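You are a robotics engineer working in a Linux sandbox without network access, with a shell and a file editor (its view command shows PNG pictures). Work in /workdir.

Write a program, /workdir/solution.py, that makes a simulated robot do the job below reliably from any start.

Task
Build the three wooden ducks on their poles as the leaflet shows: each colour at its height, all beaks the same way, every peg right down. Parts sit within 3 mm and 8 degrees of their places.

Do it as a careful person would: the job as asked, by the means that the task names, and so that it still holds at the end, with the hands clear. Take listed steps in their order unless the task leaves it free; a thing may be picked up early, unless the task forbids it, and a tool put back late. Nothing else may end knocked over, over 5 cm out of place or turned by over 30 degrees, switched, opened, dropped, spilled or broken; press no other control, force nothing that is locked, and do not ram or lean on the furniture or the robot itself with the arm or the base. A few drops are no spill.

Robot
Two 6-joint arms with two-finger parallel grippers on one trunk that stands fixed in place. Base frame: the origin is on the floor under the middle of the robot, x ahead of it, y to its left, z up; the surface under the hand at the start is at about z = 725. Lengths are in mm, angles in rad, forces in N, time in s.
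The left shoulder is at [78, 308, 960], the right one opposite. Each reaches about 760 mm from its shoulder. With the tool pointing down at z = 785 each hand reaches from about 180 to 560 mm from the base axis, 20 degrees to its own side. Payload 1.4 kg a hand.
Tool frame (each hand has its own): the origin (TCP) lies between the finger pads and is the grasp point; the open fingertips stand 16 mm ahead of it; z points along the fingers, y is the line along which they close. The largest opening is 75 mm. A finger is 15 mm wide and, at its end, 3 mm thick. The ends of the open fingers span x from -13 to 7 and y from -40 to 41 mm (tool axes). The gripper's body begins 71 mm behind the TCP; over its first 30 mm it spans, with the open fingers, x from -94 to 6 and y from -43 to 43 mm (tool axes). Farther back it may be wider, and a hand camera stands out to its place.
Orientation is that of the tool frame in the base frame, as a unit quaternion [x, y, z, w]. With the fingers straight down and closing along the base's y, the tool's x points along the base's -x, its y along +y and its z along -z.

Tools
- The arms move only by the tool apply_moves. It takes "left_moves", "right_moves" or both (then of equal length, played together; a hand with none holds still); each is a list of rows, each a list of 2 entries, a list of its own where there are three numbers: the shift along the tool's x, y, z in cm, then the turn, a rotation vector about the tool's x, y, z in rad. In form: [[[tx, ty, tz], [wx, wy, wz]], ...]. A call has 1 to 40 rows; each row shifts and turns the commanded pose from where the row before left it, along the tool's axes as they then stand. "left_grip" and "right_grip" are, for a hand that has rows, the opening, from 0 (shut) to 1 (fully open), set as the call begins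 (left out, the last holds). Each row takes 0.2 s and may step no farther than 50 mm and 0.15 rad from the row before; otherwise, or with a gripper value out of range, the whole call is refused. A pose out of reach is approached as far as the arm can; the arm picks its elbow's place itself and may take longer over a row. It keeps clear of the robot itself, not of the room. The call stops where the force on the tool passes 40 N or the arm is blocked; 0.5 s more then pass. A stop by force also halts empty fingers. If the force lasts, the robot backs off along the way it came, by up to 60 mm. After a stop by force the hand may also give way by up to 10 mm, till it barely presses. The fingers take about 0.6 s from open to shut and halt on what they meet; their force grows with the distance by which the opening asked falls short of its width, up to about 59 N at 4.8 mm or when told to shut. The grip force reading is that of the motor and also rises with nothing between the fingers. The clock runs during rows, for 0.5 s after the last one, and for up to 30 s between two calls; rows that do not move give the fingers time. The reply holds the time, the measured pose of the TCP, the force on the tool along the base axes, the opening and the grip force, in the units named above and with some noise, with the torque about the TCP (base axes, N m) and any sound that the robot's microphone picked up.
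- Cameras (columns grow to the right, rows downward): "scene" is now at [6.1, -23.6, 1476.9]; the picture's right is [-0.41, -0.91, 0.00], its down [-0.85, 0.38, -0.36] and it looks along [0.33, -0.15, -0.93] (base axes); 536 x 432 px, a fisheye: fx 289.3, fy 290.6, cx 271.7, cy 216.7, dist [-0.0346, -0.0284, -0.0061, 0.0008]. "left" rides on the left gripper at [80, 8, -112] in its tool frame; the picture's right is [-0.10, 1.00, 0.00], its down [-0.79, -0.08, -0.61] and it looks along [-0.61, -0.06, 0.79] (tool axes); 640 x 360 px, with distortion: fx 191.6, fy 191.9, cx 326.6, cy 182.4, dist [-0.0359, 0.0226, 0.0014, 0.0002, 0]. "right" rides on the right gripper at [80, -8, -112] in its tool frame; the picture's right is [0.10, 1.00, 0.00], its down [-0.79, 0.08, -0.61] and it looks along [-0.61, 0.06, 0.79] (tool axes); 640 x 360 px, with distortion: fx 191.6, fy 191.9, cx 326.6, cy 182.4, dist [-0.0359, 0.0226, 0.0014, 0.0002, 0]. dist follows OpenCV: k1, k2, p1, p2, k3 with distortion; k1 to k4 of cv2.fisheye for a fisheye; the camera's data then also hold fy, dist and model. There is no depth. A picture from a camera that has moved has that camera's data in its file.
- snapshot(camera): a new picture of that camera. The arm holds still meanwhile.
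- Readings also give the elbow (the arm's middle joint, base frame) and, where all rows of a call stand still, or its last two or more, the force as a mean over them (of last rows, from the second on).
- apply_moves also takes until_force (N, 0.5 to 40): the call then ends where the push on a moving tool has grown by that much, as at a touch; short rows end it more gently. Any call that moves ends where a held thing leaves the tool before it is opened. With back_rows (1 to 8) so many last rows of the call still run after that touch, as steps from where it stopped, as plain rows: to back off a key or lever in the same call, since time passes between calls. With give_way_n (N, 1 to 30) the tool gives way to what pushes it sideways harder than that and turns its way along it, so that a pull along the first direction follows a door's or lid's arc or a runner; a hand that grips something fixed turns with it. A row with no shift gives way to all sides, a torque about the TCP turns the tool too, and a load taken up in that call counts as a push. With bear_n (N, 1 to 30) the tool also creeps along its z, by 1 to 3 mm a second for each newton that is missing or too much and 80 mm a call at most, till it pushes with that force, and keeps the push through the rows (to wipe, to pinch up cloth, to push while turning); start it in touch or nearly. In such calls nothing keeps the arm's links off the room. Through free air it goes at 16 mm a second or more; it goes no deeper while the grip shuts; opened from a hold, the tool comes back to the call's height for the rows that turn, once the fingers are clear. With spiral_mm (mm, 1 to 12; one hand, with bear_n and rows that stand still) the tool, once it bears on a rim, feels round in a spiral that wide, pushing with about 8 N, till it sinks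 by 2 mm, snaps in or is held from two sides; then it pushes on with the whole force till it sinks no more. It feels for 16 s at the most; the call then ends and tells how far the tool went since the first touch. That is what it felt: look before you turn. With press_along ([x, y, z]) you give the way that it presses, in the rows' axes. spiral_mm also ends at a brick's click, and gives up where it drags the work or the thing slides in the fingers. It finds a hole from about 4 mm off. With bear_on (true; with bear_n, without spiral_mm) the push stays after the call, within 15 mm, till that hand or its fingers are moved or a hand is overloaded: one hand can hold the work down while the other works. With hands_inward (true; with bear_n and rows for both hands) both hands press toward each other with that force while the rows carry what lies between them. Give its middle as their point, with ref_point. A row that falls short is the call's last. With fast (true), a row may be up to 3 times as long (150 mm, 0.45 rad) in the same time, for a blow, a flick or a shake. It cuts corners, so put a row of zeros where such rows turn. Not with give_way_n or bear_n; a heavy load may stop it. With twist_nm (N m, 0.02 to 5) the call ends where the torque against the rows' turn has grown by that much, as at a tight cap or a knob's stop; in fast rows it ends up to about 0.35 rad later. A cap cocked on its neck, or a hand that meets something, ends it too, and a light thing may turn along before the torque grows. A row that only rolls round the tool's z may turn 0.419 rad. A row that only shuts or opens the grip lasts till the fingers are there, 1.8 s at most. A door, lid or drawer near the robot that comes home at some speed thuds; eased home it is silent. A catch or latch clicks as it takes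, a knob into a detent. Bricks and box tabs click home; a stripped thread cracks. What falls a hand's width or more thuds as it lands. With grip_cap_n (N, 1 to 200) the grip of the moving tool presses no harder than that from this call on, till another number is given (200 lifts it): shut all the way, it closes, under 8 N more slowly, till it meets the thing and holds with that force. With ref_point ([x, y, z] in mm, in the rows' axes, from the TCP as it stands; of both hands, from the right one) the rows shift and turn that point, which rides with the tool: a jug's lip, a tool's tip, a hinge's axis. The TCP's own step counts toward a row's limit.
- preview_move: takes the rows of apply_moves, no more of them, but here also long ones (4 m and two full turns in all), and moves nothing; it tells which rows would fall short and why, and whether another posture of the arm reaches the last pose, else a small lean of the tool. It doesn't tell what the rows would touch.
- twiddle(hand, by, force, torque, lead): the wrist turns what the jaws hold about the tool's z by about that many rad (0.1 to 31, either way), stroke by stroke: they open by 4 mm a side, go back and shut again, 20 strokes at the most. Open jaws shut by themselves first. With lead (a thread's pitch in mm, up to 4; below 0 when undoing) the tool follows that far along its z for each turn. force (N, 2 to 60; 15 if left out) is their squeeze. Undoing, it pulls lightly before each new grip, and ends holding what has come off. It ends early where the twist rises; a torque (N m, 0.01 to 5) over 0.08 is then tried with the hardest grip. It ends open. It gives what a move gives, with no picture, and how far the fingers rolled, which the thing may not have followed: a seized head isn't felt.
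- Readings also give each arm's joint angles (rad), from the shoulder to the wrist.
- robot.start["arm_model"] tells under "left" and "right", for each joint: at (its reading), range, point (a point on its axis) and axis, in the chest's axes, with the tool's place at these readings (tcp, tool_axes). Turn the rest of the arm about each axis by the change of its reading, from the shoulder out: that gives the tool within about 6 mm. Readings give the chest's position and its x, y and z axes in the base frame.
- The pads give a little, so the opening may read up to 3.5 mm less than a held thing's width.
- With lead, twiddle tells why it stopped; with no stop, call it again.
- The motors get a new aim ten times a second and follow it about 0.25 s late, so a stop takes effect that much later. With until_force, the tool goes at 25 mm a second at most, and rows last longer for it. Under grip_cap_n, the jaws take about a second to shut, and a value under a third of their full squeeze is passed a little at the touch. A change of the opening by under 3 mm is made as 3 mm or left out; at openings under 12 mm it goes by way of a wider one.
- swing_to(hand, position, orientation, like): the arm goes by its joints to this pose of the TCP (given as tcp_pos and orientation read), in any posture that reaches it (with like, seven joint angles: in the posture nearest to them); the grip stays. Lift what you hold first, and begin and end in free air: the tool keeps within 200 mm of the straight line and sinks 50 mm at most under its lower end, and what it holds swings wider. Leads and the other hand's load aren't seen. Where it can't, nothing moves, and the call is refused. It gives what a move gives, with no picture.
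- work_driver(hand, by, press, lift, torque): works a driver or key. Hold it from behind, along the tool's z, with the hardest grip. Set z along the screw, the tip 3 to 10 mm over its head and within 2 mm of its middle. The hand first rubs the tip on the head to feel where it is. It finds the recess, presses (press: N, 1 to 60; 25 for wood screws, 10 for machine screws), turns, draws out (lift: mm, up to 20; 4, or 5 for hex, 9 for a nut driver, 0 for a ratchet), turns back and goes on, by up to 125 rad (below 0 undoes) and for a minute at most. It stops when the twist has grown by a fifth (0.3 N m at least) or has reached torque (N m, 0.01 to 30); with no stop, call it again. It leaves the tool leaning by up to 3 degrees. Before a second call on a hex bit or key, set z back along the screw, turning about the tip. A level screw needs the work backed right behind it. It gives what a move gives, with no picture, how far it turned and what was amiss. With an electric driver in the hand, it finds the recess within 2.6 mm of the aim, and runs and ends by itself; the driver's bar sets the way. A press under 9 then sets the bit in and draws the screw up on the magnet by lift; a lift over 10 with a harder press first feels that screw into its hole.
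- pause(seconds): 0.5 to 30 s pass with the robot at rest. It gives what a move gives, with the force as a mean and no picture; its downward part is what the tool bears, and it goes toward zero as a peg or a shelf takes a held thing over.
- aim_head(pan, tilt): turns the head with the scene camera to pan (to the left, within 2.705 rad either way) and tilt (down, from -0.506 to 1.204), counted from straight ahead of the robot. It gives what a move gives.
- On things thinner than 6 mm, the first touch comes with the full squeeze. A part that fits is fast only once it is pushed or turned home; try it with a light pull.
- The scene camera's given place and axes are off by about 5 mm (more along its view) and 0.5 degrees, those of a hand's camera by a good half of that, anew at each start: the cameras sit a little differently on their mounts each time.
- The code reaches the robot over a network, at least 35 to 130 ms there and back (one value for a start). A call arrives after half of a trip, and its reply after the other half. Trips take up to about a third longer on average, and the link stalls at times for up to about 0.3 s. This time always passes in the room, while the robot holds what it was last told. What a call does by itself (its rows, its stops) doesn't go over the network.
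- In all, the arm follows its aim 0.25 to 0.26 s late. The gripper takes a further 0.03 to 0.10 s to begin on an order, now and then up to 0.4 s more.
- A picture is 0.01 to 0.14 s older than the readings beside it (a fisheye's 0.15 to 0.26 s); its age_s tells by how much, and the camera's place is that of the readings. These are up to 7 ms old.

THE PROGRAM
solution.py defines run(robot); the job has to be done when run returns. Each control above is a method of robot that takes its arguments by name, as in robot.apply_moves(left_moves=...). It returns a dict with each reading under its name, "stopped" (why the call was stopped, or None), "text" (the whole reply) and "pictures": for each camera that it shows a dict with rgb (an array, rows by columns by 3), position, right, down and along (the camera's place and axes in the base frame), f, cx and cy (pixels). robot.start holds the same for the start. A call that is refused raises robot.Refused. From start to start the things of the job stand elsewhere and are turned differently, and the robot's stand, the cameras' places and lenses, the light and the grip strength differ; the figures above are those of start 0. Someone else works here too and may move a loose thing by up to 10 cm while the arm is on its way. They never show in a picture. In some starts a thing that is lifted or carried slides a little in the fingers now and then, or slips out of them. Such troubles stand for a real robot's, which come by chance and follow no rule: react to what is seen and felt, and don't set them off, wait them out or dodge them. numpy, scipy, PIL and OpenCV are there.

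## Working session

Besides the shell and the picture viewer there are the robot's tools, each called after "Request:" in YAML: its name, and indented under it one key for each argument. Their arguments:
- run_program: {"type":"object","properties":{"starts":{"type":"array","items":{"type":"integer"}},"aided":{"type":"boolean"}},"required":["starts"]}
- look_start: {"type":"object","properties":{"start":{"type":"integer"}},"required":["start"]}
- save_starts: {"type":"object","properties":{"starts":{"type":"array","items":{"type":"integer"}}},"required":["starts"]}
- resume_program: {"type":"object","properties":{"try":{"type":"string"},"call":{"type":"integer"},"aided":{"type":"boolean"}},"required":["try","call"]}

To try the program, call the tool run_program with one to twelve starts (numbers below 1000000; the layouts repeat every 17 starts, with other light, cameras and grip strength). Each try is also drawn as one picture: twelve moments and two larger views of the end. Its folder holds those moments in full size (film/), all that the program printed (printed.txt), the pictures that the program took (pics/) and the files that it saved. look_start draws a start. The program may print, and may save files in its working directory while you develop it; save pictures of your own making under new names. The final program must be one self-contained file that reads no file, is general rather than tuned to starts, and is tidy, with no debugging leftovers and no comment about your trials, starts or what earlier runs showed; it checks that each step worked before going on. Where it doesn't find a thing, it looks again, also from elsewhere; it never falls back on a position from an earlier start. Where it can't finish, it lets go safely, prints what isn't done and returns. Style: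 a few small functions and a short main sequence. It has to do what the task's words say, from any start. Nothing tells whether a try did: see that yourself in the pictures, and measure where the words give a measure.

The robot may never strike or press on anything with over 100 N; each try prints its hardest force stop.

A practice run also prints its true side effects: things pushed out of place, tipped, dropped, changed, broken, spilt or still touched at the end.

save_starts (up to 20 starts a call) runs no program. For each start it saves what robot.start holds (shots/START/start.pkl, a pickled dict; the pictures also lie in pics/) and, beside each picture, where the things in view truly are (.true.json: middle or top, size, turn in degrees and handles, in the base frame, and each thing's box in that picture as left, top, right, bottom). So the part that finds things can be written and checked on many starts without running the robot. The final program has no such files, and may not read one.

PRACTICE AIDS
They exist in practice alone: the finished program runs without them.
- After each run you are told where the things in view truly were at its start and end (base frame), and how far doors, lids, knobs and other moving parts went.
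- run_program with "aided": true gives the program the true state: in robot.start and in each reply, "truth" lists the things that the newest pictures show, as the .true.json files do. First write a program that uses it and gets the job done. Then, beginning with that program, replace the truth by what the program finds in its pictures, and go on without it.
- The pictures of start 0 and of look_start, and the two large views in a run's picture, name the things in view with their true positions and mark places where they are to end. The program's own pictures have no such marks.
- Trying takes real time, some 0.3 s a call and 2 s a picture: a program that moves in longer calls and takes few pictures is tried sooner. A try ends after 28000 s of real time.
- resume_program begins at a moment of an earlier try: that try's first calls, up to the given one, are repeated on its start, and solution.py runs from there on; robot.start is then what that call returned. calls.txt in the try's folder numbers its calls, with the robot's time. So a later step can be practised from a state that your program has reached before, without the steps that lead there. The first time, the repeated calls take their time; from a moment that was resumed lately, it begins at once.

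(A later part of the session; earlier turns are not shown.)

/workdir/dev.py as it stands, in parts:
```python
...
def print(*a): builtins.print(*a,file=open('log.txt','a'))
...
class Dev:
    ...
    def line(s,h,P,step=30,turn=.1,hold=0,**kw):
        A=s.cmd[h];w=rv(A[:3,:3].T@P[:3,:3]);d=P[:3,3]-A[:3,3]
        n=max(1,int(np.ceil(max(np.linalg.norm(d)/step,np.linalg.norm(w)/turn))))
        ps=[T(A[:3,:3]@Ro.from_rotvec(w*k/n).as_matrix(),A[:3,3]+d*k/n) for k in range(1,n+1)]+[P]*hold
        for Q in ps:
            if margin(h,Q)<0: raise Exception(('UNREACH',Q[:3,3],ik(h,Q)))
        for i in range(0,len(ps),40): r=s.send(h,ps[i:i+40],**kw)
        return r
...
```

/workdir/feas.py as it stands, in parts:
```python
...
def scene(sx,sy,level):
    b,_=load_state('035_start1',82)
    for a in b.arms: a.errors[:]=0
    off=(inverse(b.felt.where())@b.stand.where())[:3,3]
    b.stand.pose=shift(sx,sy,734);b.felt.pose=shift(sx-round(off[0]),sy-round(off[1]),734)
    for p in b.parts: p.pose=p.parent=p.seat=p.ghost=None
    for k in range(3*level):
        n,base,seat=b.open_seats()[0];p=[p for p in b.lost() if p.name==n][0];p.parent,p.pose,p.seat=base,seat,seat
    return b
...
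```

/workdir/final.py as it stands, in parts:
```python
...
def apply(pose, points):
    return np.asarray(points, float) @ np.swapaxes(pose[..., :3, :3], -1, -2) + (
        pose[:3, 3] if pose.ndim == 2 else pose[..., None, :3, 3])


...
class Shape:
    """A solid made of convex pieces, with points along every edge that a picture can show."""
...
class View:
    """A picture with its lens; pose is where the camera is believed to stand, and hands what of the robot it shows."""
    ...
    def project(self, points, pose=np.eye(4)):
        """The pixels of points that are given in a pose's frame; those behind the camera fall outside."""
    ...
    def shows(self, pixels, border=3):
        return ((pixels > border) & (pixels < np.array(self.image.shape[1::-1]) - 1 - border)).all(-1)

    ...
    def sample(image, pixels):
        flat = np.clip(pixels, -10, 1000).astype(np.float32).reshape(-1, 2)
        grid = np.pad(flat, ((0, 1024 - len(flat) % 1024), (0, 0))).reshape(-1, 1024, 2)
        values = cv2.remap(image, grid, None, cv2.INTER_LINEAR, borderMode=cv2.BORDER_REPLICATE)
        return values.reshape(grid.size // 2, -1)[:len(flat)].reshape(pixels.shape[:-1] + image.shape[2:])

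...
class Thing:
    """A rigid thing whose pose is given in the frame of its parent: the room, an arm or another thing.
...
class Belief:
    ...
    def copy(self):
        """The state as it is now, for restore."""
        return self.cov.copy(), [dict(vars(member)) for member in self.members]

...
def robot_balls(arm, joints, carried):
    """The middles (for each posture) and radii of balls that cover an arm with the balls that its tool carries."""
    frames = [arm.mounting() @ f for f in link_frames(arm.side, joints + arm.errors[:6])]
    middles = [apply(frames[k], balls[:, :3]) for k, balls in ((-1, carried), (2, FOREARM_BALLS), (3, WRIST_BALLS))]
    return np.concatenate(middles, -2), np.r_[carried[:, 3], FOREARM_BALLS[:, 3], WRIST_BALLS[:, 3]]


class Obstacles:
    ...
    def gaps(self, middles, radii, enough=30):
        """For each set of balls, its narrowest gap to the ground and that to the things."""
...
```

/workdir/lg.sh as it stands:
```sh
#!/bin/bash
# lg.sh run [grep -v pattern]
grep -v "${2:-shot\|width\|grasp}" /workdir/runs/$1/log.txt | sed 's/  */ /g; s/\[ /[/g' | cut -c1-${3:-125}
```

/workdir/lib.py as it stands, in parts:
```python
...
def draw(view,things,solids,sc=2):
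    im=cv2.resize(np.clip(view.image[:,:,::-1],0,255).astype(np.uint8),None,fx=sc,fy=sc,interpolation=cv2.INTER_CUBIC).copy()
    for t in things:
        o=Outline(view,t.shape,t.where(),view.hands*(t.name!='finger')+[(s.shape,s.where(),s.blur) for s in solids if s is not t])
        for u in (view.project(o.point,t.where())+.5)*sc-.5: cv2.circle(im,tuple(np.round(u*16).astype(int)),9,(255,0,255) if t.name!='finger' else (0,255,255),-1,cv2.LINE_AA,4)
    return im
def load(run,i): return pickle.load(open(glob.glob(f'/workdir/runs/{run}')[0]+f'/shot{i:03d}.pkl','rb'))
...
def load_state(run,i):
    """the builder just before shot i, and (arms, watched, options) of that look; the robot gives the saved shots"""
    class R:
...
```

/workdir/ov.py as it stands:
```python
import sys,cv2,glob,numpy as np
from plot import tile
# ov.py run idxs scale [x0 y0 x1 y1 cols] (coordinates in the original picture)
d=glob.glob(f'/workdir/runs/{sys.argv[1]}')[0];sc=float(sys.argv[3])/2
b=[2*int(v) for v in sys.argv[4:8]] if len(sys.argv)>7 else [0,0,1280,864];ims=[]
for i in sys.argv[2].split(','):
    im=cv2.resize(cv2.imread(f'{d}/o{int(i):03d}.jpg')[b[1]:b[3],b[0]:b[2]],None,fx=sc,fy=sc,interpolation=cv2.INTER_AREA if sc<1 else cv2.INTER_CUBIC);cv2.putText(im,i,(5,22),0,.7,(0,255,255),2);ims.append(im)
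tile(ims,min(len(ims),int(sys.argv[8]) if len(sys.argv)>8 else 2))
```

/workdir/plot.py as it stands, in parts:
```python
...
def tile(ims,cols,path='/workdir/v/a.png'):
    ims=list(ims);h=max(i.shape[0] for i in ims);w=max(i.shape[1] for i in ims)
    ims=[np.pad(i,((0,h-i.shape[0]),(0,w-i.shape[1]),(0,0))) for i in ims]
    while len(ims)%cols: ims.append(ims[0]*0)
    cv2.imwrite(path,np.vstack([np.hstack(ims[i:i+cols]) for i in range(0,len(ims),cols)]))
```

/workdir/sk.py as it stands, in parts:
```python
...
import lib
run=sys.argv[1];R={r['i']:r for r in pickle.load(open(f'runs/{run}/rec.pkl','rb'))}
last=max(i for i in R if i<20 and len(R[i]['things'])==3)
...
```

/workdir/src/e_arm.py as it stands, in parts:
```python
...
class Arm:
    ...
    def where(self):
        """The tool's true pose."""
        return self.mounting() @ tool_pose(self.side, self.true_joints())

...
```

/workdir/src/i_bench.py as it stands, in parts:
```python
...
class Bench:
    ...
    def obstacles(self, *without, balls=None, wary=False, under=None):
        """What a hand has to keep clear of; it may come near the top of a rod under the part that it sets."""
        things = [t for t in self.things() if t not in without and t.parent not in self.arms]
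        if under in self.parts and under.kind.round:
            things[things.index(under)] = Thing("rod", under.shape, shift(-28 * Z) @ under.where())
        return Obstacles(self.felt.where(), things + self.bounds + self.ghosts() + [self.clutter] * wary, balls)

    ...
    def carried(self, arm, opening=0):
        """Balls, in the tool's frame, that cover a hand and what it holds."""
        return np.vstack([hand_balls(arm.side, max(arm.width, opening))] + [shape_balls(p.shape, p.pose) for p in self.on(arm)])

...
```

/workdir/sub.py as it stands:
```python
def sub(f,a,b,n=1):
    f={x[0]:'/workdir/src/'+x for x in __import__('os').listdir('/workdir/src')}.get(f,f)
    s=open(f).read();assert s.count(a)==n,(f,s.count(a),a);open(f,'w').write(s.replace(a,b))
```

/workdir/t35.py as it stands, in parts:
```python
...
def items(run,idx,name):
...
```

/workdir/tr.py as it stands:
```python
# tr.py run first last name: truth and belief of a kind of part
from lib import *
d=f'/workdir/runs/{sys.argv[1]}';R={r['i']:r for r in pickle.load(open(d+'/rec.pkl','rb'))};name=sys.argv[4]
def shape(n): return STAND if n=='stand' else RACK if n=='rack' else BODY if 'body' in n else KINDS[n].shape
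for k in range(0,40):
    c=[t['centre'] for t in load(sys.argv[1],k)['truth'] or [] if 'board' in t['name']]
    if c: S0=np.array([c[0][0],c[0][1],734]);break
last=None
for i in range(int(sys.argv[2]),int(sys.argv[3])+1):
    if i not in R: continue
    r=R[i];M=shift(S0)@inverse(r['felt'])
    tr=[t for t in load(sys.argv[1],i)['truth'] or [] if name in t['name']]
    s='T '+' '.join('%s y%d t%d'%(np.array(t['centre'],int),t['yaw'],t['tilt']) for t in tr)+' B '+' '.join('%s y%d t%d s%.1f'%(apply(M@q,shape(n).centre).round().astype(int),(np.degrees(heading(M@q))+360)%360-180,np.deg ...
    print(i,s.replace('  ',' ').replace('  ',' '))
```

```bash
cd /workdir && ./lg.sh 035_start5 "again" 150 | awk '/call 329/{f=1} /call 405/{f=0} f' | grep -v "hover\|lean\|press\|drift" | head -50; ./lg.sh 035_start2 "zzz" 150 | awk '/call 356/{f=1} /call 390/{f=0} f' | head -24; python3 tr.py 035_start5 143 160 neck | cut -c1-200
```

```text
PICK neck right cost 1.0 level 0 skew 0.00 at [-5.53 -1.48 26.73] z [0.28 0.66 -0.7 ] call 329
 opening 64.0 14
 shot 145 r [3.6 5.5 0.3] felt 0.96 stand 0.89 neck 0.81 t 0.5
 shot 146 r [-1. -1.4 0.1] felt 0.83 stand 0.83 neck 0.80 t 0.3
 shot 147 r [-0.3 -0.5 1.4] felt 0.85 stand 0.77 neck 0.86 t 0.4
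 grasp miss [0.6 -1.07 -19.24] [0.59 3.73 1.99]
 shot 148 r [0. -0. 0.6] felt 0.76 stand 0.64 neck 0.79 t 1.0
 grasp miss [0.77 -0.82 -17.92] [0.38 3.76 1.7 ]
 shot 149 r [0.1 -0.3 0.3] felt 0.77 stand 0.81 neck 0.74 t 0.5
 grasp miss [3.03 1.25 -16.03] [-0.12 4.67 1.09]
 shot 150 r [0. 0.2 0.5] felt 0.78 stand 0.80 neck 0.87 t 0.3
 grasp miss [3.05 2.2 -15.48] [-0.17 4.79 0.62]
 shot 151 r [-0.1 -0. 0.4] felt 0.78 stand 0.80 neck 0.78 t 0.3
 grasp miss [3.75 2.25 -14.36] [-0.11 5.19 0.58]
MISHAP the fingers did not get to the neck call 344
PICK neck right cost 0.8 level 0 skew 0.00 at [-6.41 -1.72 25.65] z [0.33 0.75 -0.57] call 347
 opening 64.0 14
 shot 152 r [1. 3.5 -1. ] felt 0.95 stand 0.80 neck 0.90 t 0.4
 shot 153 r [-0.6 -1.1 1.7] felt 0.96 stand 0.85 neck 0.85 t 0.3
MISHAP the right arm did not get there: it fell short call 352
PICK neck right cost 0.7 level 0 skew 0.00 at [-5.53 -1.48 26.73] z [0.28 0.65 -0.7 ] call 355
 opening 64.0 14
 shot 154 r [0.2 -0.9 -2.3] felt 1.00 stand 0.91 neck 0.87 t 0.3
 shot 155 r [0.1 -0. 0.6] felt 0.85 stand 0.80 neck 0.89 t 0.3
 shot 156 r [0. -0.7 1.3] felt 0.83 stand 0.77 neck 0.82 t 0.4
 grasp miss [-2.36 -2.04 -16.98] [0.72 2.98 1.37]
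 shot 157 r [0.1 0.1 0.6] felt 0.80 stand 0.90 neck 0.79 t 0.4
 grasp miss [-2.25 -2.23 -16.05] [0.8 3.02 1.34]
 shot 158 r [-0.3 -0.3 0.3] felt 0.83 stand 0.75 neck 0.87 t 0.3
 grasp miss [-2.06 -0.76 -15.44] [0.14 3.21 1.01]
 shot 159 r [0. 0.1 0.5] felt 0.87 stand 0.79 neck 0.80 t 0.3
 grasp miss [-1.57 0.61 -14.23] [0.13 3.55 0.44]
 shot 160 r [0.3 -0.2 0.2] felt 0.85 stand 0.81 neck 0.79 t 0.4
 grasp miss [-2.25 -0.34 -14.26] [0.25 3.32 0.45]
MISHAP the fingers did not get to the neck call 369
PICK neck right cost 0.8 level 0 skew 0.00 at [-6.41 -1.72 25.65] z [0.33 0.75 -0.57] call 372
 opening 64.0 14
 shot 161 r [1.4 3.1 -0.7] felt 0.88 stand 0.88 neck 0.89 t 0.5
 shot 162 r [0.1 -0.6 -0.5] felt 0.90 stand 0.86 neck 0.87 t 0.5
 shot 163 r [0.1 -1.4 0.1] felt 0.83 stand 0.71 neck 0.85 t 0.3
 grasp miss [2.02 -3.01 -1.65] [0.61 -0.03 -0.19]
 shot 164 r [0.1 -0.2 -0.2] felt 0.76 stand 0.71 neck 0.84 t 0.4
 grasp miss [3.56 0.32 -0.77] [0.2 0.45 0.07]
 shot 165 r [0.1 0.2 0.2] felt 0.77 stand 0.82 neck 0.84 t 0.4
 grasp miss [0.9 0.11 -1.19] [0.06 0.2 -0.11]
 width 12.6 14
 shot 166 r [0.3 -0.2 -0.6] felt 0.78 stand 0.73 neck 0.80 t 0.3
TO 3 cost 0.6 [465.81 -37.94 892.3 ] z [0.79 0.2 -0.58] call 386
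 lookout [-163.64 206.17 46.46] own [-139.9 -43.73 34.77]
 shot 167 lr [0.9 1.7 -0.8] [-0.8 -0.6 0.7] felt 0.99 stand 0.82 middle p 0.86 blue bod 0.85 neck 0.82 t 0.7
PICK neck right cost 0.6 level 0 skew 0.00 at [-11.14 0. 28.8 ] z [0.81 0.11 -0.58] call 356
 opening 51.2 14
 again neck 0.46 -> 0.54 38 -> 46
 roll neck 42 0.73 -> 0.91
 shot 154 r [0.9 1.2 2.2] felt 0.99 stand 0.83 neck 0.46 t 0.8
 again neck 0.60 -> 0.67 49 -> 57
 shot 155 r [1.3 0.4 1.3] felt 0.77 stand 0.92 neck 0.60 t 1.0
 again felt 0.65 -> 0.61 73 -> 67
 again neck 0.52 -> 0.62 47 -> 54
 shot 156 r [-0.1 0.1 0.3] felt 0.65 stand 0.88 neck 0.52 t 1.5
 grasp miss [0.51 -0.4 -0.79] [-0.1 0.21 -0.11]
 width 12.6 14
 again felt 0.63 -> 0.67 70 -> 75
 again neck 0.30 -> 0.43 14 -> 22
 shot 157 r [-0.2 -0.3 -0.1] felt 0.63 stand 0.87 neck 0.43 t 1.6
MISHAP there is no place to lay the neck down call 367
 again stand 0.62 -> 0.62 134 -> 132
 again neck 0.30 -> 0.74 23 -> 55
 shot 158 r [1.9 1.3 -2.8] felt 1.00 stand 0.63 neck 0.74 t 1.3
 again stand 0.57 -> 0.58 102 -> 104
 shot 159 r [1.6 -1.3 -0.3] felt 1.00 stand 0.57 neck 0.76 t 0.8
 again stand 0.43 -> 0.44 76 -> 78
 shot 160 r [-0.2 0.1 0.1] felt 1.00 stand 0.43 neck 0.74 t 0.7
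 lowest 755.0073824912748
143 T [459 152 876] y179 t0 [ 315 -333 762] y-79 t0 [ 478 -386 753] y-39 t0 B [460 151 876] y-90 t0 s0.8
144 T [459 152 876] y179 t0 [ 315 -333 762] y-79 t0 [ 478 -386 753] y-39 t0 B [460 151 876] y-90 t0 s0.8
145 T [459 152 876] y179 t0 [ 315 -333 762] y-79 t0 [ 478 -386 753] y-39 t0 B [ 477 -386 753] y-129 t1 s0.8 [ 315 -333 762] y-169 t0 s0.8
146 T [459 152 876] y179 t0 [ 315 -333 762] y-79 t0 [ 478 -386 753] y-39 t0 B [ 477 -386 753] y-129 t1 s0.8 [ 315 -333 762] y-169 t0 s0.7
147 T [459 152 876] y179 t0 [ 315 -333 762] y-79 t0 [ 478 -386 753] y-39 t0 B [ 477 -386 753] y-129 t1 s0.9 [ 315 -333 762] y-169 t0 s0.8
148 T [459 152 876] y179 t0 [ 315 -333 762] y-79 t0 [ 478 -386 753] y-39 t0 B [ 477 -386 753] y-129 t1 s0.8 [ 315 -333 762] y-169 t0 s0.7
149 T [459 152 876] y179 t0 [ 315 -333 762] y-79 t0 [ 478 -386 753] y-39 t0 B [ 477 -386 753] y-129 t0 s0.7 [ 315 -333 762] y-169 t0 s0.6
150 T [459 152 876] y179 t0 [ 315 -333 762] y-79 t0 [ 478 -386 753] y-39 t0 B [ 477 -386 753] y-129 t0 s0.9 [ 315 -333 762] y-169 t0 s0.6
151 T [459 152 876] y179 t0 [ 315 -333 762] y-79 t0 [ 478 -386 753] y-39 t0 B [ 477 -386 753] y-129 t0 s0.8 [ 315 -333 762] y-169 t0 s0.6
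152 T [459 152 876] y179 t0 [ 315 -333 762] y-79 t0 [ 478 -386 753] y-39 t0 B [ 477 -386 753] y-129 t0 s0.9 [ 315 -333 762] y-169 t0 s0.8
153 T [459 152 876] y179 t0 [ 315 -333 762] y-79 t0 [ 478 -386 753] y-39 t0 B [ 477 -386 753] y-129 t0 s0.8 [ 315 -333 762] y-169 t0 s0.5
154 T [459 152 876] y179 t0 [ 315 -333 762] y-79 t0 [ 478 -386 753] y-39 t0 B [ 477 -386 753] y-129 t0 s0.9 [ 315 -333 762] y-169 t0 s0.8
155 T [459 152 876] y179 t0 [ 315 -333 762] y-79 t0 [ 478 -386 753] y-39 t0 B [ 477 -386 753] y-129 t0 s0.9 [ 315 -333 762] y-169 t0 s0.8
156 T [459 152 876] y179 t0 [ 315 -333 762] y-79 t0 [ 478 -386 753] y-39 t0 B [ 477 -386 753] y-129 t0 s0.8 [ 315 -333 762] y-169 t0 s0.8
157 T [459 152 876] y179 t0 [ 315 -333 762] y-79 t0 [ 478 -386 753] y-39 t0 B [ 477 -386 753] y-129 t0 s0.8 [ 315 -333 762] y-169 t0 s0.8
158 T [459 152 876] y179 t0 [ 315 -333 762] y-79 t0 [ 478 -386 753] y-39 t0 B [ 477 -386 753] y-129 t0 s0.9 [ 315 -333 762] y-169 t0 s0.9
159 T [459 152 876] y179 t0 [ 315 -333 762] y-79 t0 [ 478 -386 753] y-39 t0 B [ 477 -386 753] y-129 t0 s0.8 [ 315 -333 762] y-169 t0 s0.8
160 T [459 152 876] y179 t0 [ 315 -333 762] y-79 t0 [ 478 -386 753] y-39 t0 B [ 477 -386 753] y-129 t0 s0.8 [ 315 -333 762] y-169 t0 s0.8
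```

```bash
cd /workdir && python3 ov.py 035_start5 145,147,151,153,156,165 1.0; python3 - <<'E'
from lib import *
for i in (147,151,156,165):
    b,(arms,w,k)=load_state('035_start5',i);a=arms[0];print(i,a.joints,(a.joints-a.aim),a.where()[:3,3],load('035_start5',i)['read']['right_ft_force'],load('035_start5',i)['read']['right_ft_torque'],load('035_start5',i)['read']['right_elbow'])
    m,r=robot_balls(a,a.joints,b.carried(a));print(b.obstacles(w[0]).gaps(m,r),'cam',a.camera.where()[:3,3],'wrist',apply(a.where(),WRIST_IN_TOOL))
print([(t['name'],t['centre'],t['size']) for t in load('035_start5',145)['truth']])
E
```

```text
147 [-0.42  0.79  1.63  0.71  0.89 -1.53] [-0.02 -0.05 -0.03  0.06  0.08  0.02] [ 476.18 -399.03  773.71] [-2.3, -1.5, 13.2] [-1.32, 0.58, -0.35] [250.0, -384.9, 1145.0]
(np.float64(26.54602950015863), np.float64(30.0)) cam [ 425.9  -525.04  804.61] wrist [ 446.9  -471.42  926.99]
151 [-0.41  0.79  1.65  0.69  0.92 -1.55] [-0.01 -0.09 -0.05  0.08  0.14  0.04] [ 473.42 -396.77  769.4 ] [-2.9, 0.2, 21.2] [-2.63, 0.93, -0.64] [251.0, -383.1, 1145.0]
(np.float64(20.042332049936537), np.float64(30.0)) cam [ 426.43 -523.05  804.13] wrist [ 445.87 -465.11  924.85]
156 [-0.42  0.78  1.64  0.69  0.88 -1.53] [-0.01 -0.05 -0.02  0.05  0.06  0.02] [ 478.1  -395.81  774.45] [-4.2, 0.0, 9.9] [-1.04, 0.39, -0.31] [249.0, -383.1, 1146.9]
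(np.float64(26.3702715537484), np.float64(30.0)) cam [ 427.83 -522.11  804.07] wrist [ 446.21 -468.64  926.99]
165 [-0.48  0.89  1.62  0.71  0.67 -1.67] [-0.01 -0.01 -0.01  0.01 -0.01 -0.01] [ 479.2  -388.8   760.53] [-0.1, 1.2, 1.3] [0.09, -0.02, 0.0] [260.1, -403.0, 1127.0]
(np.float64(13.2454787607737), np.float64(30.0)) cam [ 430.27 -519.04  759.91] wrist [ 434.55 -490.25  892.07]Traceback (most recent call last):
  File "<stdin>", line 5, in <module>
KeyError: 'size'
```

View /workdir/v/a.png

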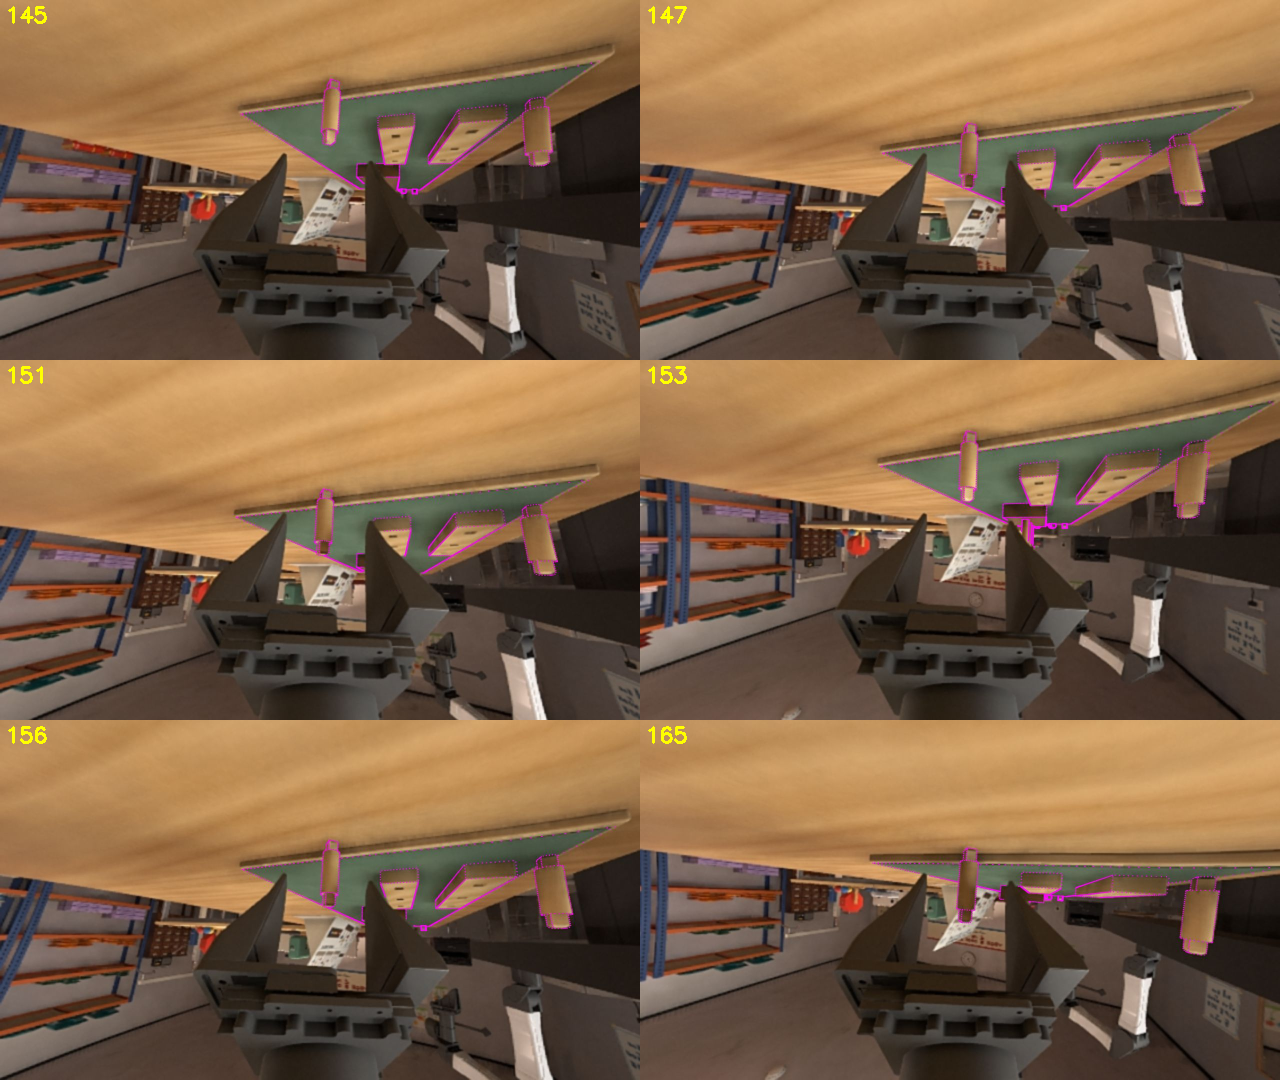

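```bash
cd /workdir && python3 - <<'E'
from lib import *
run='035_start5';T={}
for i in range(0,260,1):
    try: tr=load(run,i)['truth'] or []
    except Exception: break
    for t in tr:
        if t.get('centre',[0,0])[1]<-360 and (t['name'],tuple(t['centre'])) not in T: T[t['name'],tuple(t['centre'])]=1;print(i,t['name'],t['centre'],t.get('size'),t.get('tilt'))
fs=sorted(glob.glob(f'runs/{run}/film/*'));ims=[]
for f in (fs[1],fs[5],fs[7],fs[11]):
    im=cv2.imread(f);print(im.shape,f);h,w=im.shape[:2];ims.append(cv2.resize(im[h//4:3*h//4,w//2:],None,fx=2.2,fy=2.2,interpolation=cv2.INTER_CUBIC))
tile(ims,2)
E
```

```text
0 duck neck [478.0, -386.0, 753.0] [14.0, 14.0, 56.0] 0
0 ginger sweet carton left flap [574.0, -730.0, 941.0] None None
9 ginger sweet carton back flap [665.0, -596.0, 940.0] None None
9 ginger sweet bag [663.0, -732.0, 856.0] [119.0, 180.0, 35.0] 0
9 ginger sweet carton [665.0, -730.0, 850.0] [170.0, 250.0, 100.0] 0
166 duck neck [476.0, -385.0, 753.0] [14.0, 14.0, 56.0] 1
(400, 640, 3) runs/035_start5/film/01_31s.png
(400, 640, 3) runs/035_start5/film/05_351s.png
(400, 640, 3) runs/035_start5/film/07_620s.png
(400, 640, 3) runs/035_start5/film/11_1410s.png
```

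View /workdir/v/a.png

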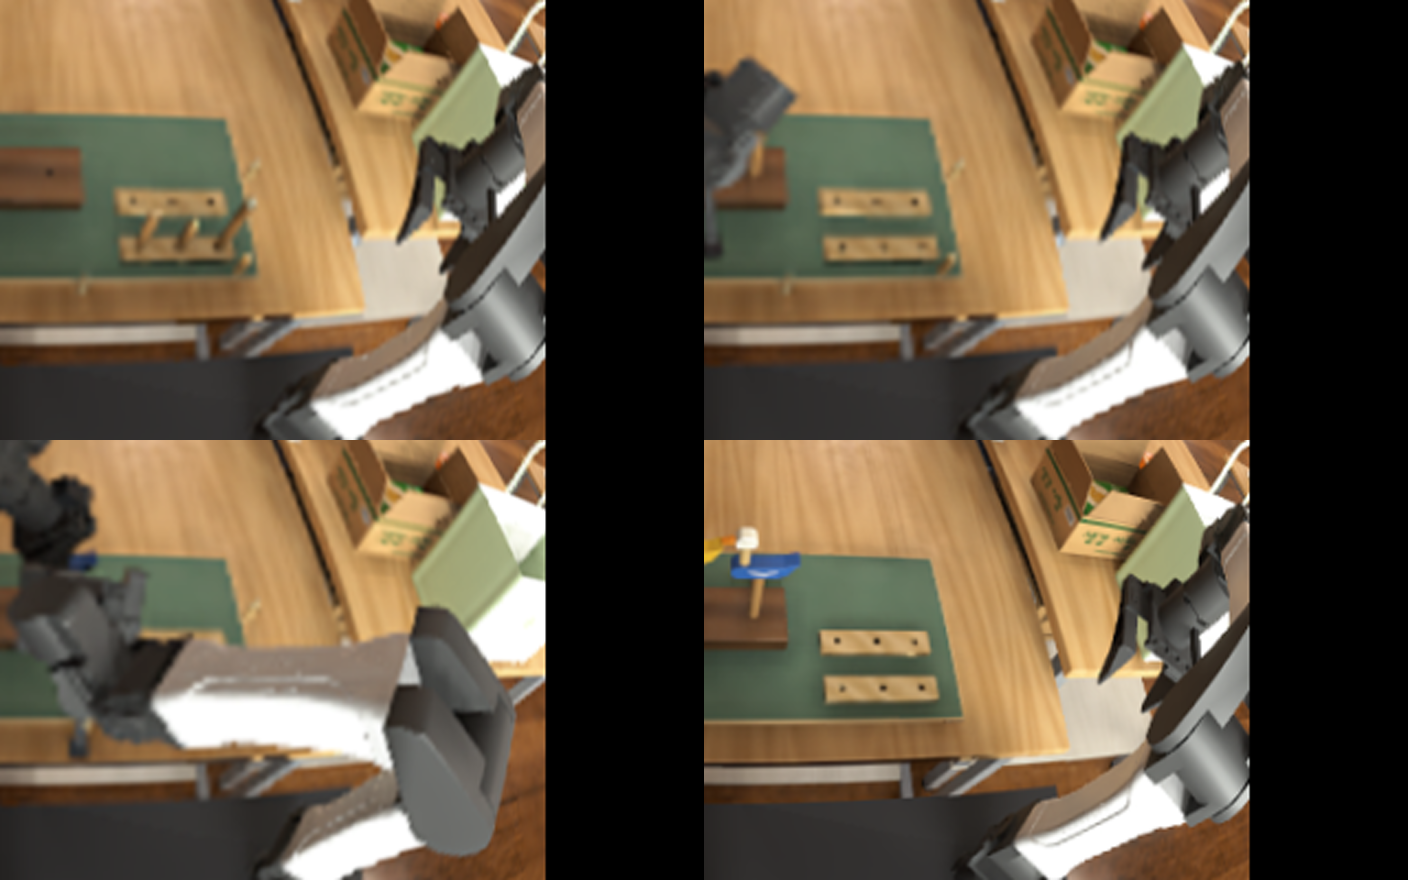

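```bash
cd /workdir && ls shots | tr '\n' ' '; python3 - <<'E'
from lib import *
import json
for s in range(17):
    T={}
    for f in glob.glob(f'shots/{s}/pics/*.true.json')+glob.glob(f'shots/{s+17}/pics/*.true.json'):
        d=json.load(open(f));d=d if isinstance(d,list) else d.get('things',d)
        for t in d: T[t['name']]=t
    b=[t for n,t in T.items() if 'stand' in n]
    if not b: print(s,'none');continue
    c=np.array(b[0]['centre'])*(1,1,0)-(10,0,0)
    print(s,c[:2],[(n[:22],(np.array(t.get('centre') or t.get('top'))-c).astype(int).tolist(),np.array(t.get('size') or [0],int).tolist()) for n,t in T.items() if not any(k in n for k in('duck','pole','rack','stand')) and (t.get('centre') or t.get('top'))][:7])
E
```

```text
0 1 10 11 12 13 14 15 16 2 3 4 5 6 7 8 9 0 [ 500. -115.] []
1 [600.  35.] []
2 [550.  35.] []
3 [ 550. -115.] []
4 [ 600. -115.] []
5 [450.  35.] []
6 [500.  85.] []
7 [550. -65.] []
8 [500. -15.] []
9 [500. -15.] []
10 none
11 none
12 [ 500. -115.] []
13 [550.  35.] []
14 [550.  35.] []
15 [500. -15.] []
16 [500. -65.] []
```

```bash
cd /workdir && python3 - <<'E'
from lib import *
B={0:(510,-115),12:(510,-115),1:(610,35),2:(560,35),3:(560,-115),4:(610,-115),5:(460,35),6:(510,85),8:(510,-15),13:(560,35),16:(510,-65)}
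ims=[]
for run in ['035_start1','035_start2','035_start3','035_start4','035_start5','035_start8','035_start12','032_start6','031_start13','030_start16']:
    s=int(run.split('start')[1]);bx,by=B[s];bx-=10
    p=load(run,0);v=View(p)
    g=np.stack(np.broadcast_arrays(np.arange(400,-500,-3.)[:,None]+bx,np.arange(1000,-1000,-3.)+by,800.),-1)
    px=v.project(g);im=(v.sample(v.image,px)*v.shows(px)[...,None]).astype(np.uint8)[:,:,::-1].copy()
    for y in (-700,-600,-500,500,600,700): cv2.line(im,(int((1000-y)/3),0),(int((1000-y)/3),12),(0,255,255),1)
    cv2.putText(im,run[9:],(5,290),0,.7,(0,255,255),2);ims.append(im)
    T={}
    for i in range(14):
        for t in load(run,i)['truth'] or []: T[t['name']]=t
    print(s,[(n[:18],(np.array(t.get('centre') or t.get('top'))-(bx,by,0)).astype(int).tolist(),np.array(t.get('size') or [0],int).tolist()) for n,t in T.items() if not any(k in n for k in('duck','pole','rack','stand','board','leaflet')) and t.get('centre') and abs(t['centre'][1]-by)<800][:4])
tile(ims,2)
E
```

```text
1 [('ginger sweet carto', [215, -631, 940], [0]), ('ginger sweet carto', [124, -765, 941], [0]), ('ginger sweet bag', [213, -767, 856], [119, 180, 35]), ('ginger sweet carto', [215, -765, 850], [170, 250, 100])]
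2 [('ginger sweet carto', [215, -631, 940], [0]), ('ginger sweet carto', [124, -765, 941], [0]), ('ginger sweet bag', [213, -767, 856], [119, 180, 35]), ('ginger sweet carto', [215, -765, 850], [170, 250, 100])]
3 [('yut throwing stick', [280, 697, 771], [24, 170, 14]), ('ginger sweet carto', [215, -630, 940], [0]), ('ginger sweet carto', [124, -765, 941], [0])]
4 [('ginger sweet carto', [215, -631, 940], [0]), ('ginger sweet carto', [124, -765, 941], [0])]
5 [('ginger sweet carto', [124, -765, 941], [0]), ('yut throwing stick', [280, 697, 771], [24, 170, 14]), ('ginger sweet carto', [215, -631, 940], [0]), ('ginger sweet bag', [213, -767, 856], [119, 180, 35])]
8 [('ginger sweet carto', [215, -631, 940], [0]), ('ginger sweet carto', [124, -765, 941], [0]), ('ginger sweet bag', [213, -767, 856], [119, 180, 35]), ('ginger sweet carto', [215, -765, 850], [170, 250, 100])]
12 []
6 [('ginger sweet carto', [215, -631, 940], [0]), ('ginger sweet carto', [124, -765, 941], [0]), ('ginger sweet bag', [213, -767, 856], [119, 180, 35]), ('ginger sweet carto', [215, -765, 850], [170, 250, 100])]Traceback (most recent call last):
  File "<stdin>", line 6, in <module>
  File "/workdir/lib.py", line 13, in load
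    def load(run,i): return pickle.load(open(glob.glob(f'/workdir/runs/{run}')[0]+f'/shot{i:03d}.pkl','rb'))
                                        ~~~~^^^^^^^^^^^^^^^^^^^^^^^^^^^^^^^^^^^^^^^^^^^^^^^^^^^^^^^^^^^^^^^
FileNotFoundError: [Errno 2] No such file or directory: '/workdir/runs/031_start13/shot000.pkl'
```

View /workdir/v/a.png

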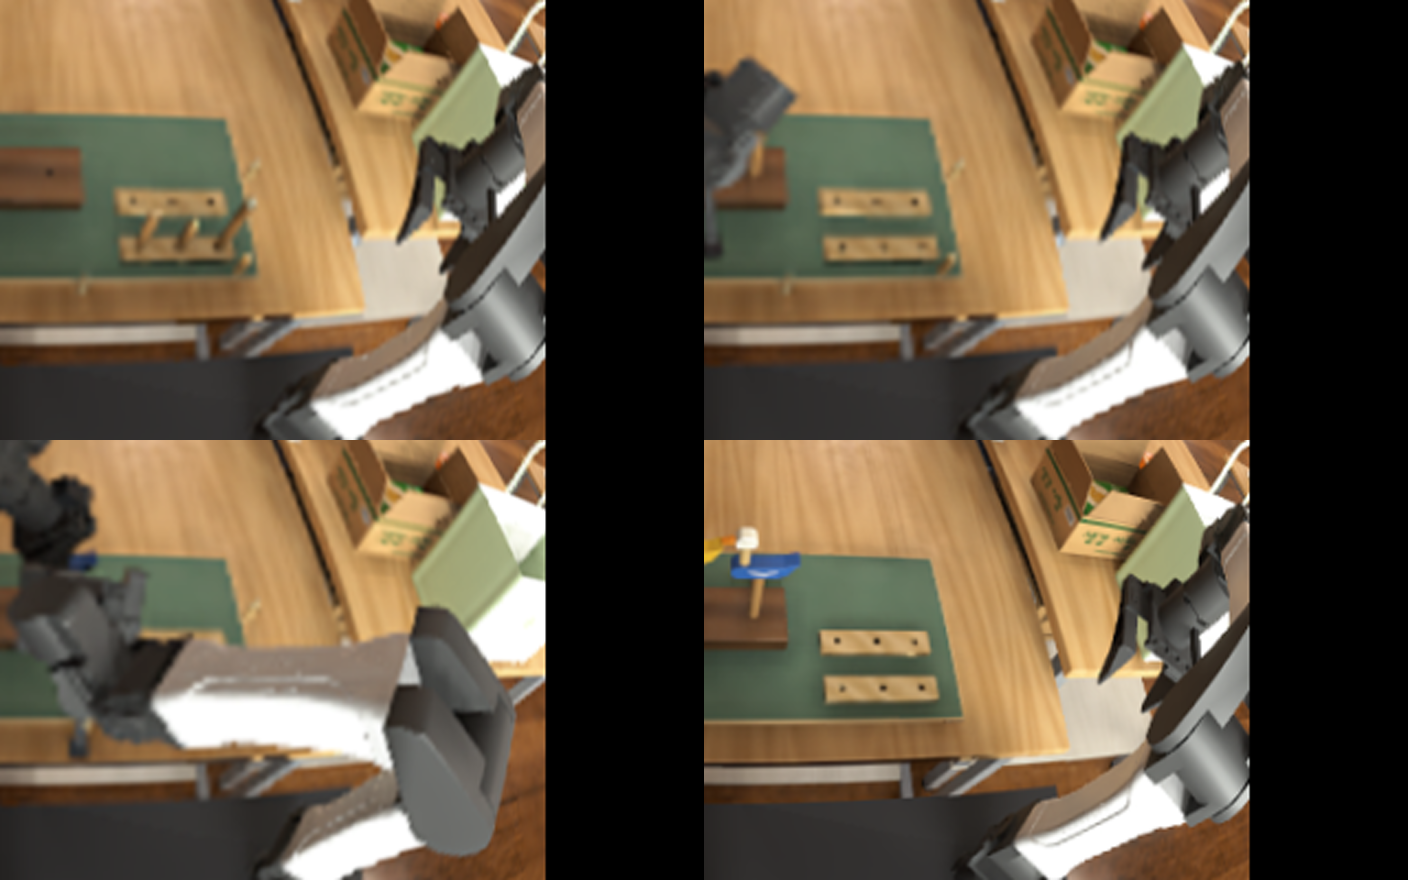

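```bash
cd /workdir && python3 - <<'E'
from lib import *
B={1:(610,35),3:(560,-115),5:(460,35),6:(510,85),12:(510,-115)}
ims=[]
for run,z in [('032_start6',800.),('035_start5',800.),('035_start12',764.),('035_start3',764.)]:
    s=int(run.split('start')[1]);bx,by=B[s];bx-=10
    p=load(run,0);v=View(p)
    g=np.stack(np.broadcast_arrays(np.arange(400,-400,-2.)[:,None]+bx,np.arange(0,-1000,-2.)+by+(z<800)*1000,z),-1)
    px=v.project(g);im=(v.sample(v.image,px)*v.shows(px)[...,None]).astype(np.uint8)[:,:,::-1].copy()
    for y in range(0,500,50): cv2.line(im,(y,0),(y,400),(0,255,255) if y==250 else (200,200,0),1) if y in(200,250,300) else 0
    for x in range(0,400,50): cv2.line(im,(0,x),(12,x),(0,255,255),1)
    cv2.putText(im,run[9:],(5,390),0,.7,(0,255,255),2);ims.append(im)
tile(ims,2)
E
```

```text
(no output)
```

View /workdir/v/a.png

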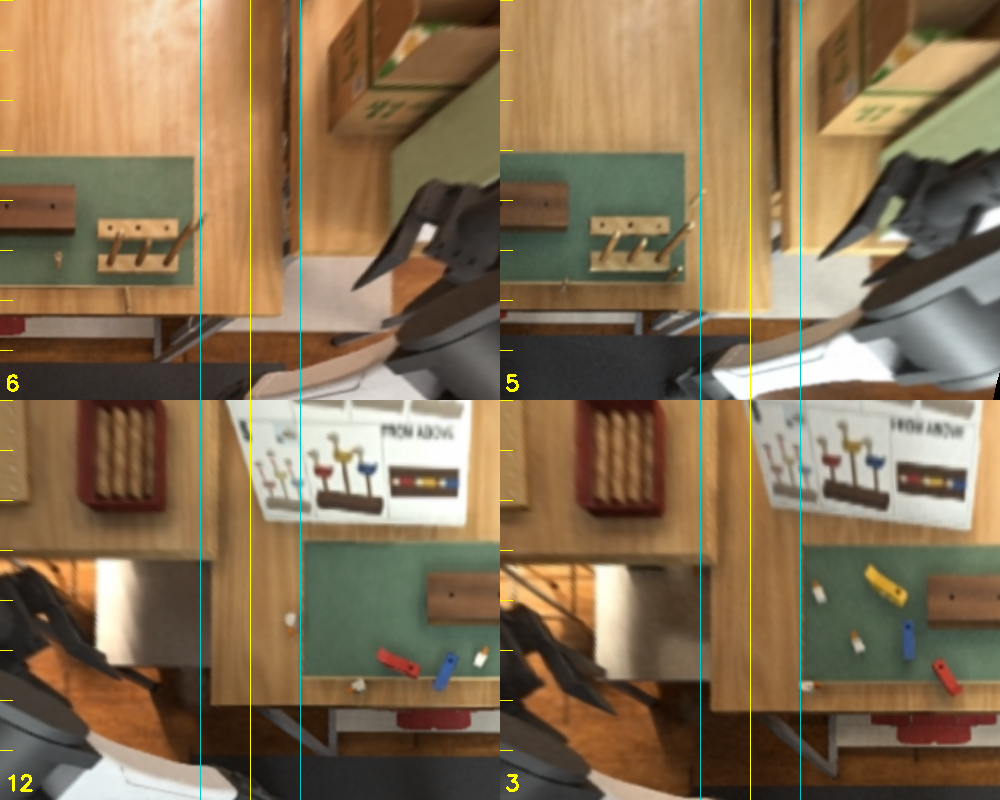

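```bash
cd /workdir && python3 - <<'E'
from sub import sub
sub('b','''BEHIND = Shape([box((195, 500), (-700, 700), (-10, 400))], spacing=500)
''','''SURROUNDS = Shape([box((195, 500), (-700, 700), (-10, 400)), box((-120, 200), (-900, -560), (-50, 72)),
                   box((110, 200), (-900, -615), (0, 220)), box((-120, 200), (-900, -740), (0, 300)),
                   box((80, 200), (560, 900), (-50, 60))], spacing=500)
''')
sub('i','''Thing("leaflet", BEHIND, np.eye(4), self.felt)]''','''Thing("leaflet and side benches", SURROUNDS, np.eye(4), self.felt)]''')
sub('i','''np.eye(4)), Thing("leaflet and''','''np.eye(4)),
                       Thing("leaflet and''')
E
python3 tr.py 035_start2 152 163 neck | cut -c1-200;python3 - <<'E'
from lib import *
run='035_start2';R={r['i']:r for r in pickle.load(open(f'runs/{run}/rec.pkl','rb'))};ims=[]
ref=None
for i in (154,155,156,157,158,160):
    r=R[i];p=load(run,i);v=View(p);v.pose=r['cam'];v.hands=[(s,q,1) for s,q in zip([FINGERS[-1],FINGERS[1],PALM]*2,r['hands'])]
    H=[q for n,q,pa,sc in r['things'] if n=='neck'];q=min(H,key=lambda q:np.linalg.norm((q-r['cam'])[:3,3]));T=[Thing('neck',KINDS['neck'].shape,q)]
    u=v.project(apply(q,T[0].shape.centre));sc=3;size=100;ov=draw(v,T,T,sc);raw=cv2.resize(p['rgb'][:,:,::-1],None,fx=sc,fy=sc,interpolation=cv2.INTER_CUBIC)
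    for im in (raw,ov):
        im=cv2.getRectSubPix(im,(size*sc,size*sc),tuple(map(float,(u+.5)*sc-.5)));cv2.putText(im,str(i),(5,22),0,.7,(0,255,255),2);ims.append(im)
tile(ims,4)
E
```

```text
152 T [559 151 876] y-178 t0 [560 -43 906] y91 t0 [ 493 -212 762] y146 t0 B [ 493 -212 762] y-174 t1 s0.6 [560 -43 906] y-90 t0 s0.8 [559 152 876] y-88 t0 s0.8
153 T [559 151 876] y-178 t0 [560 -43 906] y91 t0 [ 493 -212 762] y146 t0 B [ 493 -212 762] y-174 t1 s0.6 [560 -43 906] y-90 t0 s0.8 [559 152 876] y-88 t0 s0.8
154 T [559 151 876] y-178 t0 [560 -43 906] y91 t0 [ 493 -212 762] y146 t0 B [ 493 -212 762] y-132 t1 s0.5 [559 152 876] y-88 t0 s0.7
155 T [559 151 876] y-178 t0 [560 -43 906] y91 t0 [ 493 -212 762] y146 t0 B [ 493 -212 762] y-129 t1 s0.6 [559 152 876] y-88 t0 s0.8
156 T [559 151 876] y-178 t0 [560 -43 906] y91 t0 [ 493 -212 762] y146 t0 B [ 493 -212 762] y-128 t1 s0.5 [559 152 876] y-88 t0 s0.9
157 T [559 151 876] y-178 t0 [560 -43 906] y91 t0 [ 494 -212 762] y146 t2 B [ 498 -211 762] y-127 t18 s0.4 [559 152 876] y-88 t0 s0.9
158 T [559 151 876] y-178 t0 [560 -43 906] y91 t0 [461 62 810] y-149 t106 B [460 61 812] y62 t96 s0.7 [559 152 876] y-89 t0 s0.8
159 T [559 151 876] y-178 t0 [560 -43 906] y91 t0 [466 59 778] y-144 t99 B [465 58 779] y48 t91 s0.8 [559 152 876] y-88 t0 s0.7
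160 T [559 151 876] y-178 t0 [560 -43 906] y91 t0 [466 59 761] y-144 t99 B [466 59 762] y49 t91 s0.7 [559 152 876] y-88 t0 s0.8
161 T [559 151 876] y-178 t0 [560 -43 906] y91 t0 [482 69 741] y28 t90 B [480 69 743] y20 t87 s0.7
162 T [559 151 876] y-178 t0 [560 -43 906] y91 t0 [482 69 741] y28 t90 B [481 70 742] y24 t88 s0.7
163 T [559 151 876] y-178 t0 [560 -43 906] y91 t0 [482 69 741] y28 t90 B [482 70 742] y-150 t89 s0.7
```

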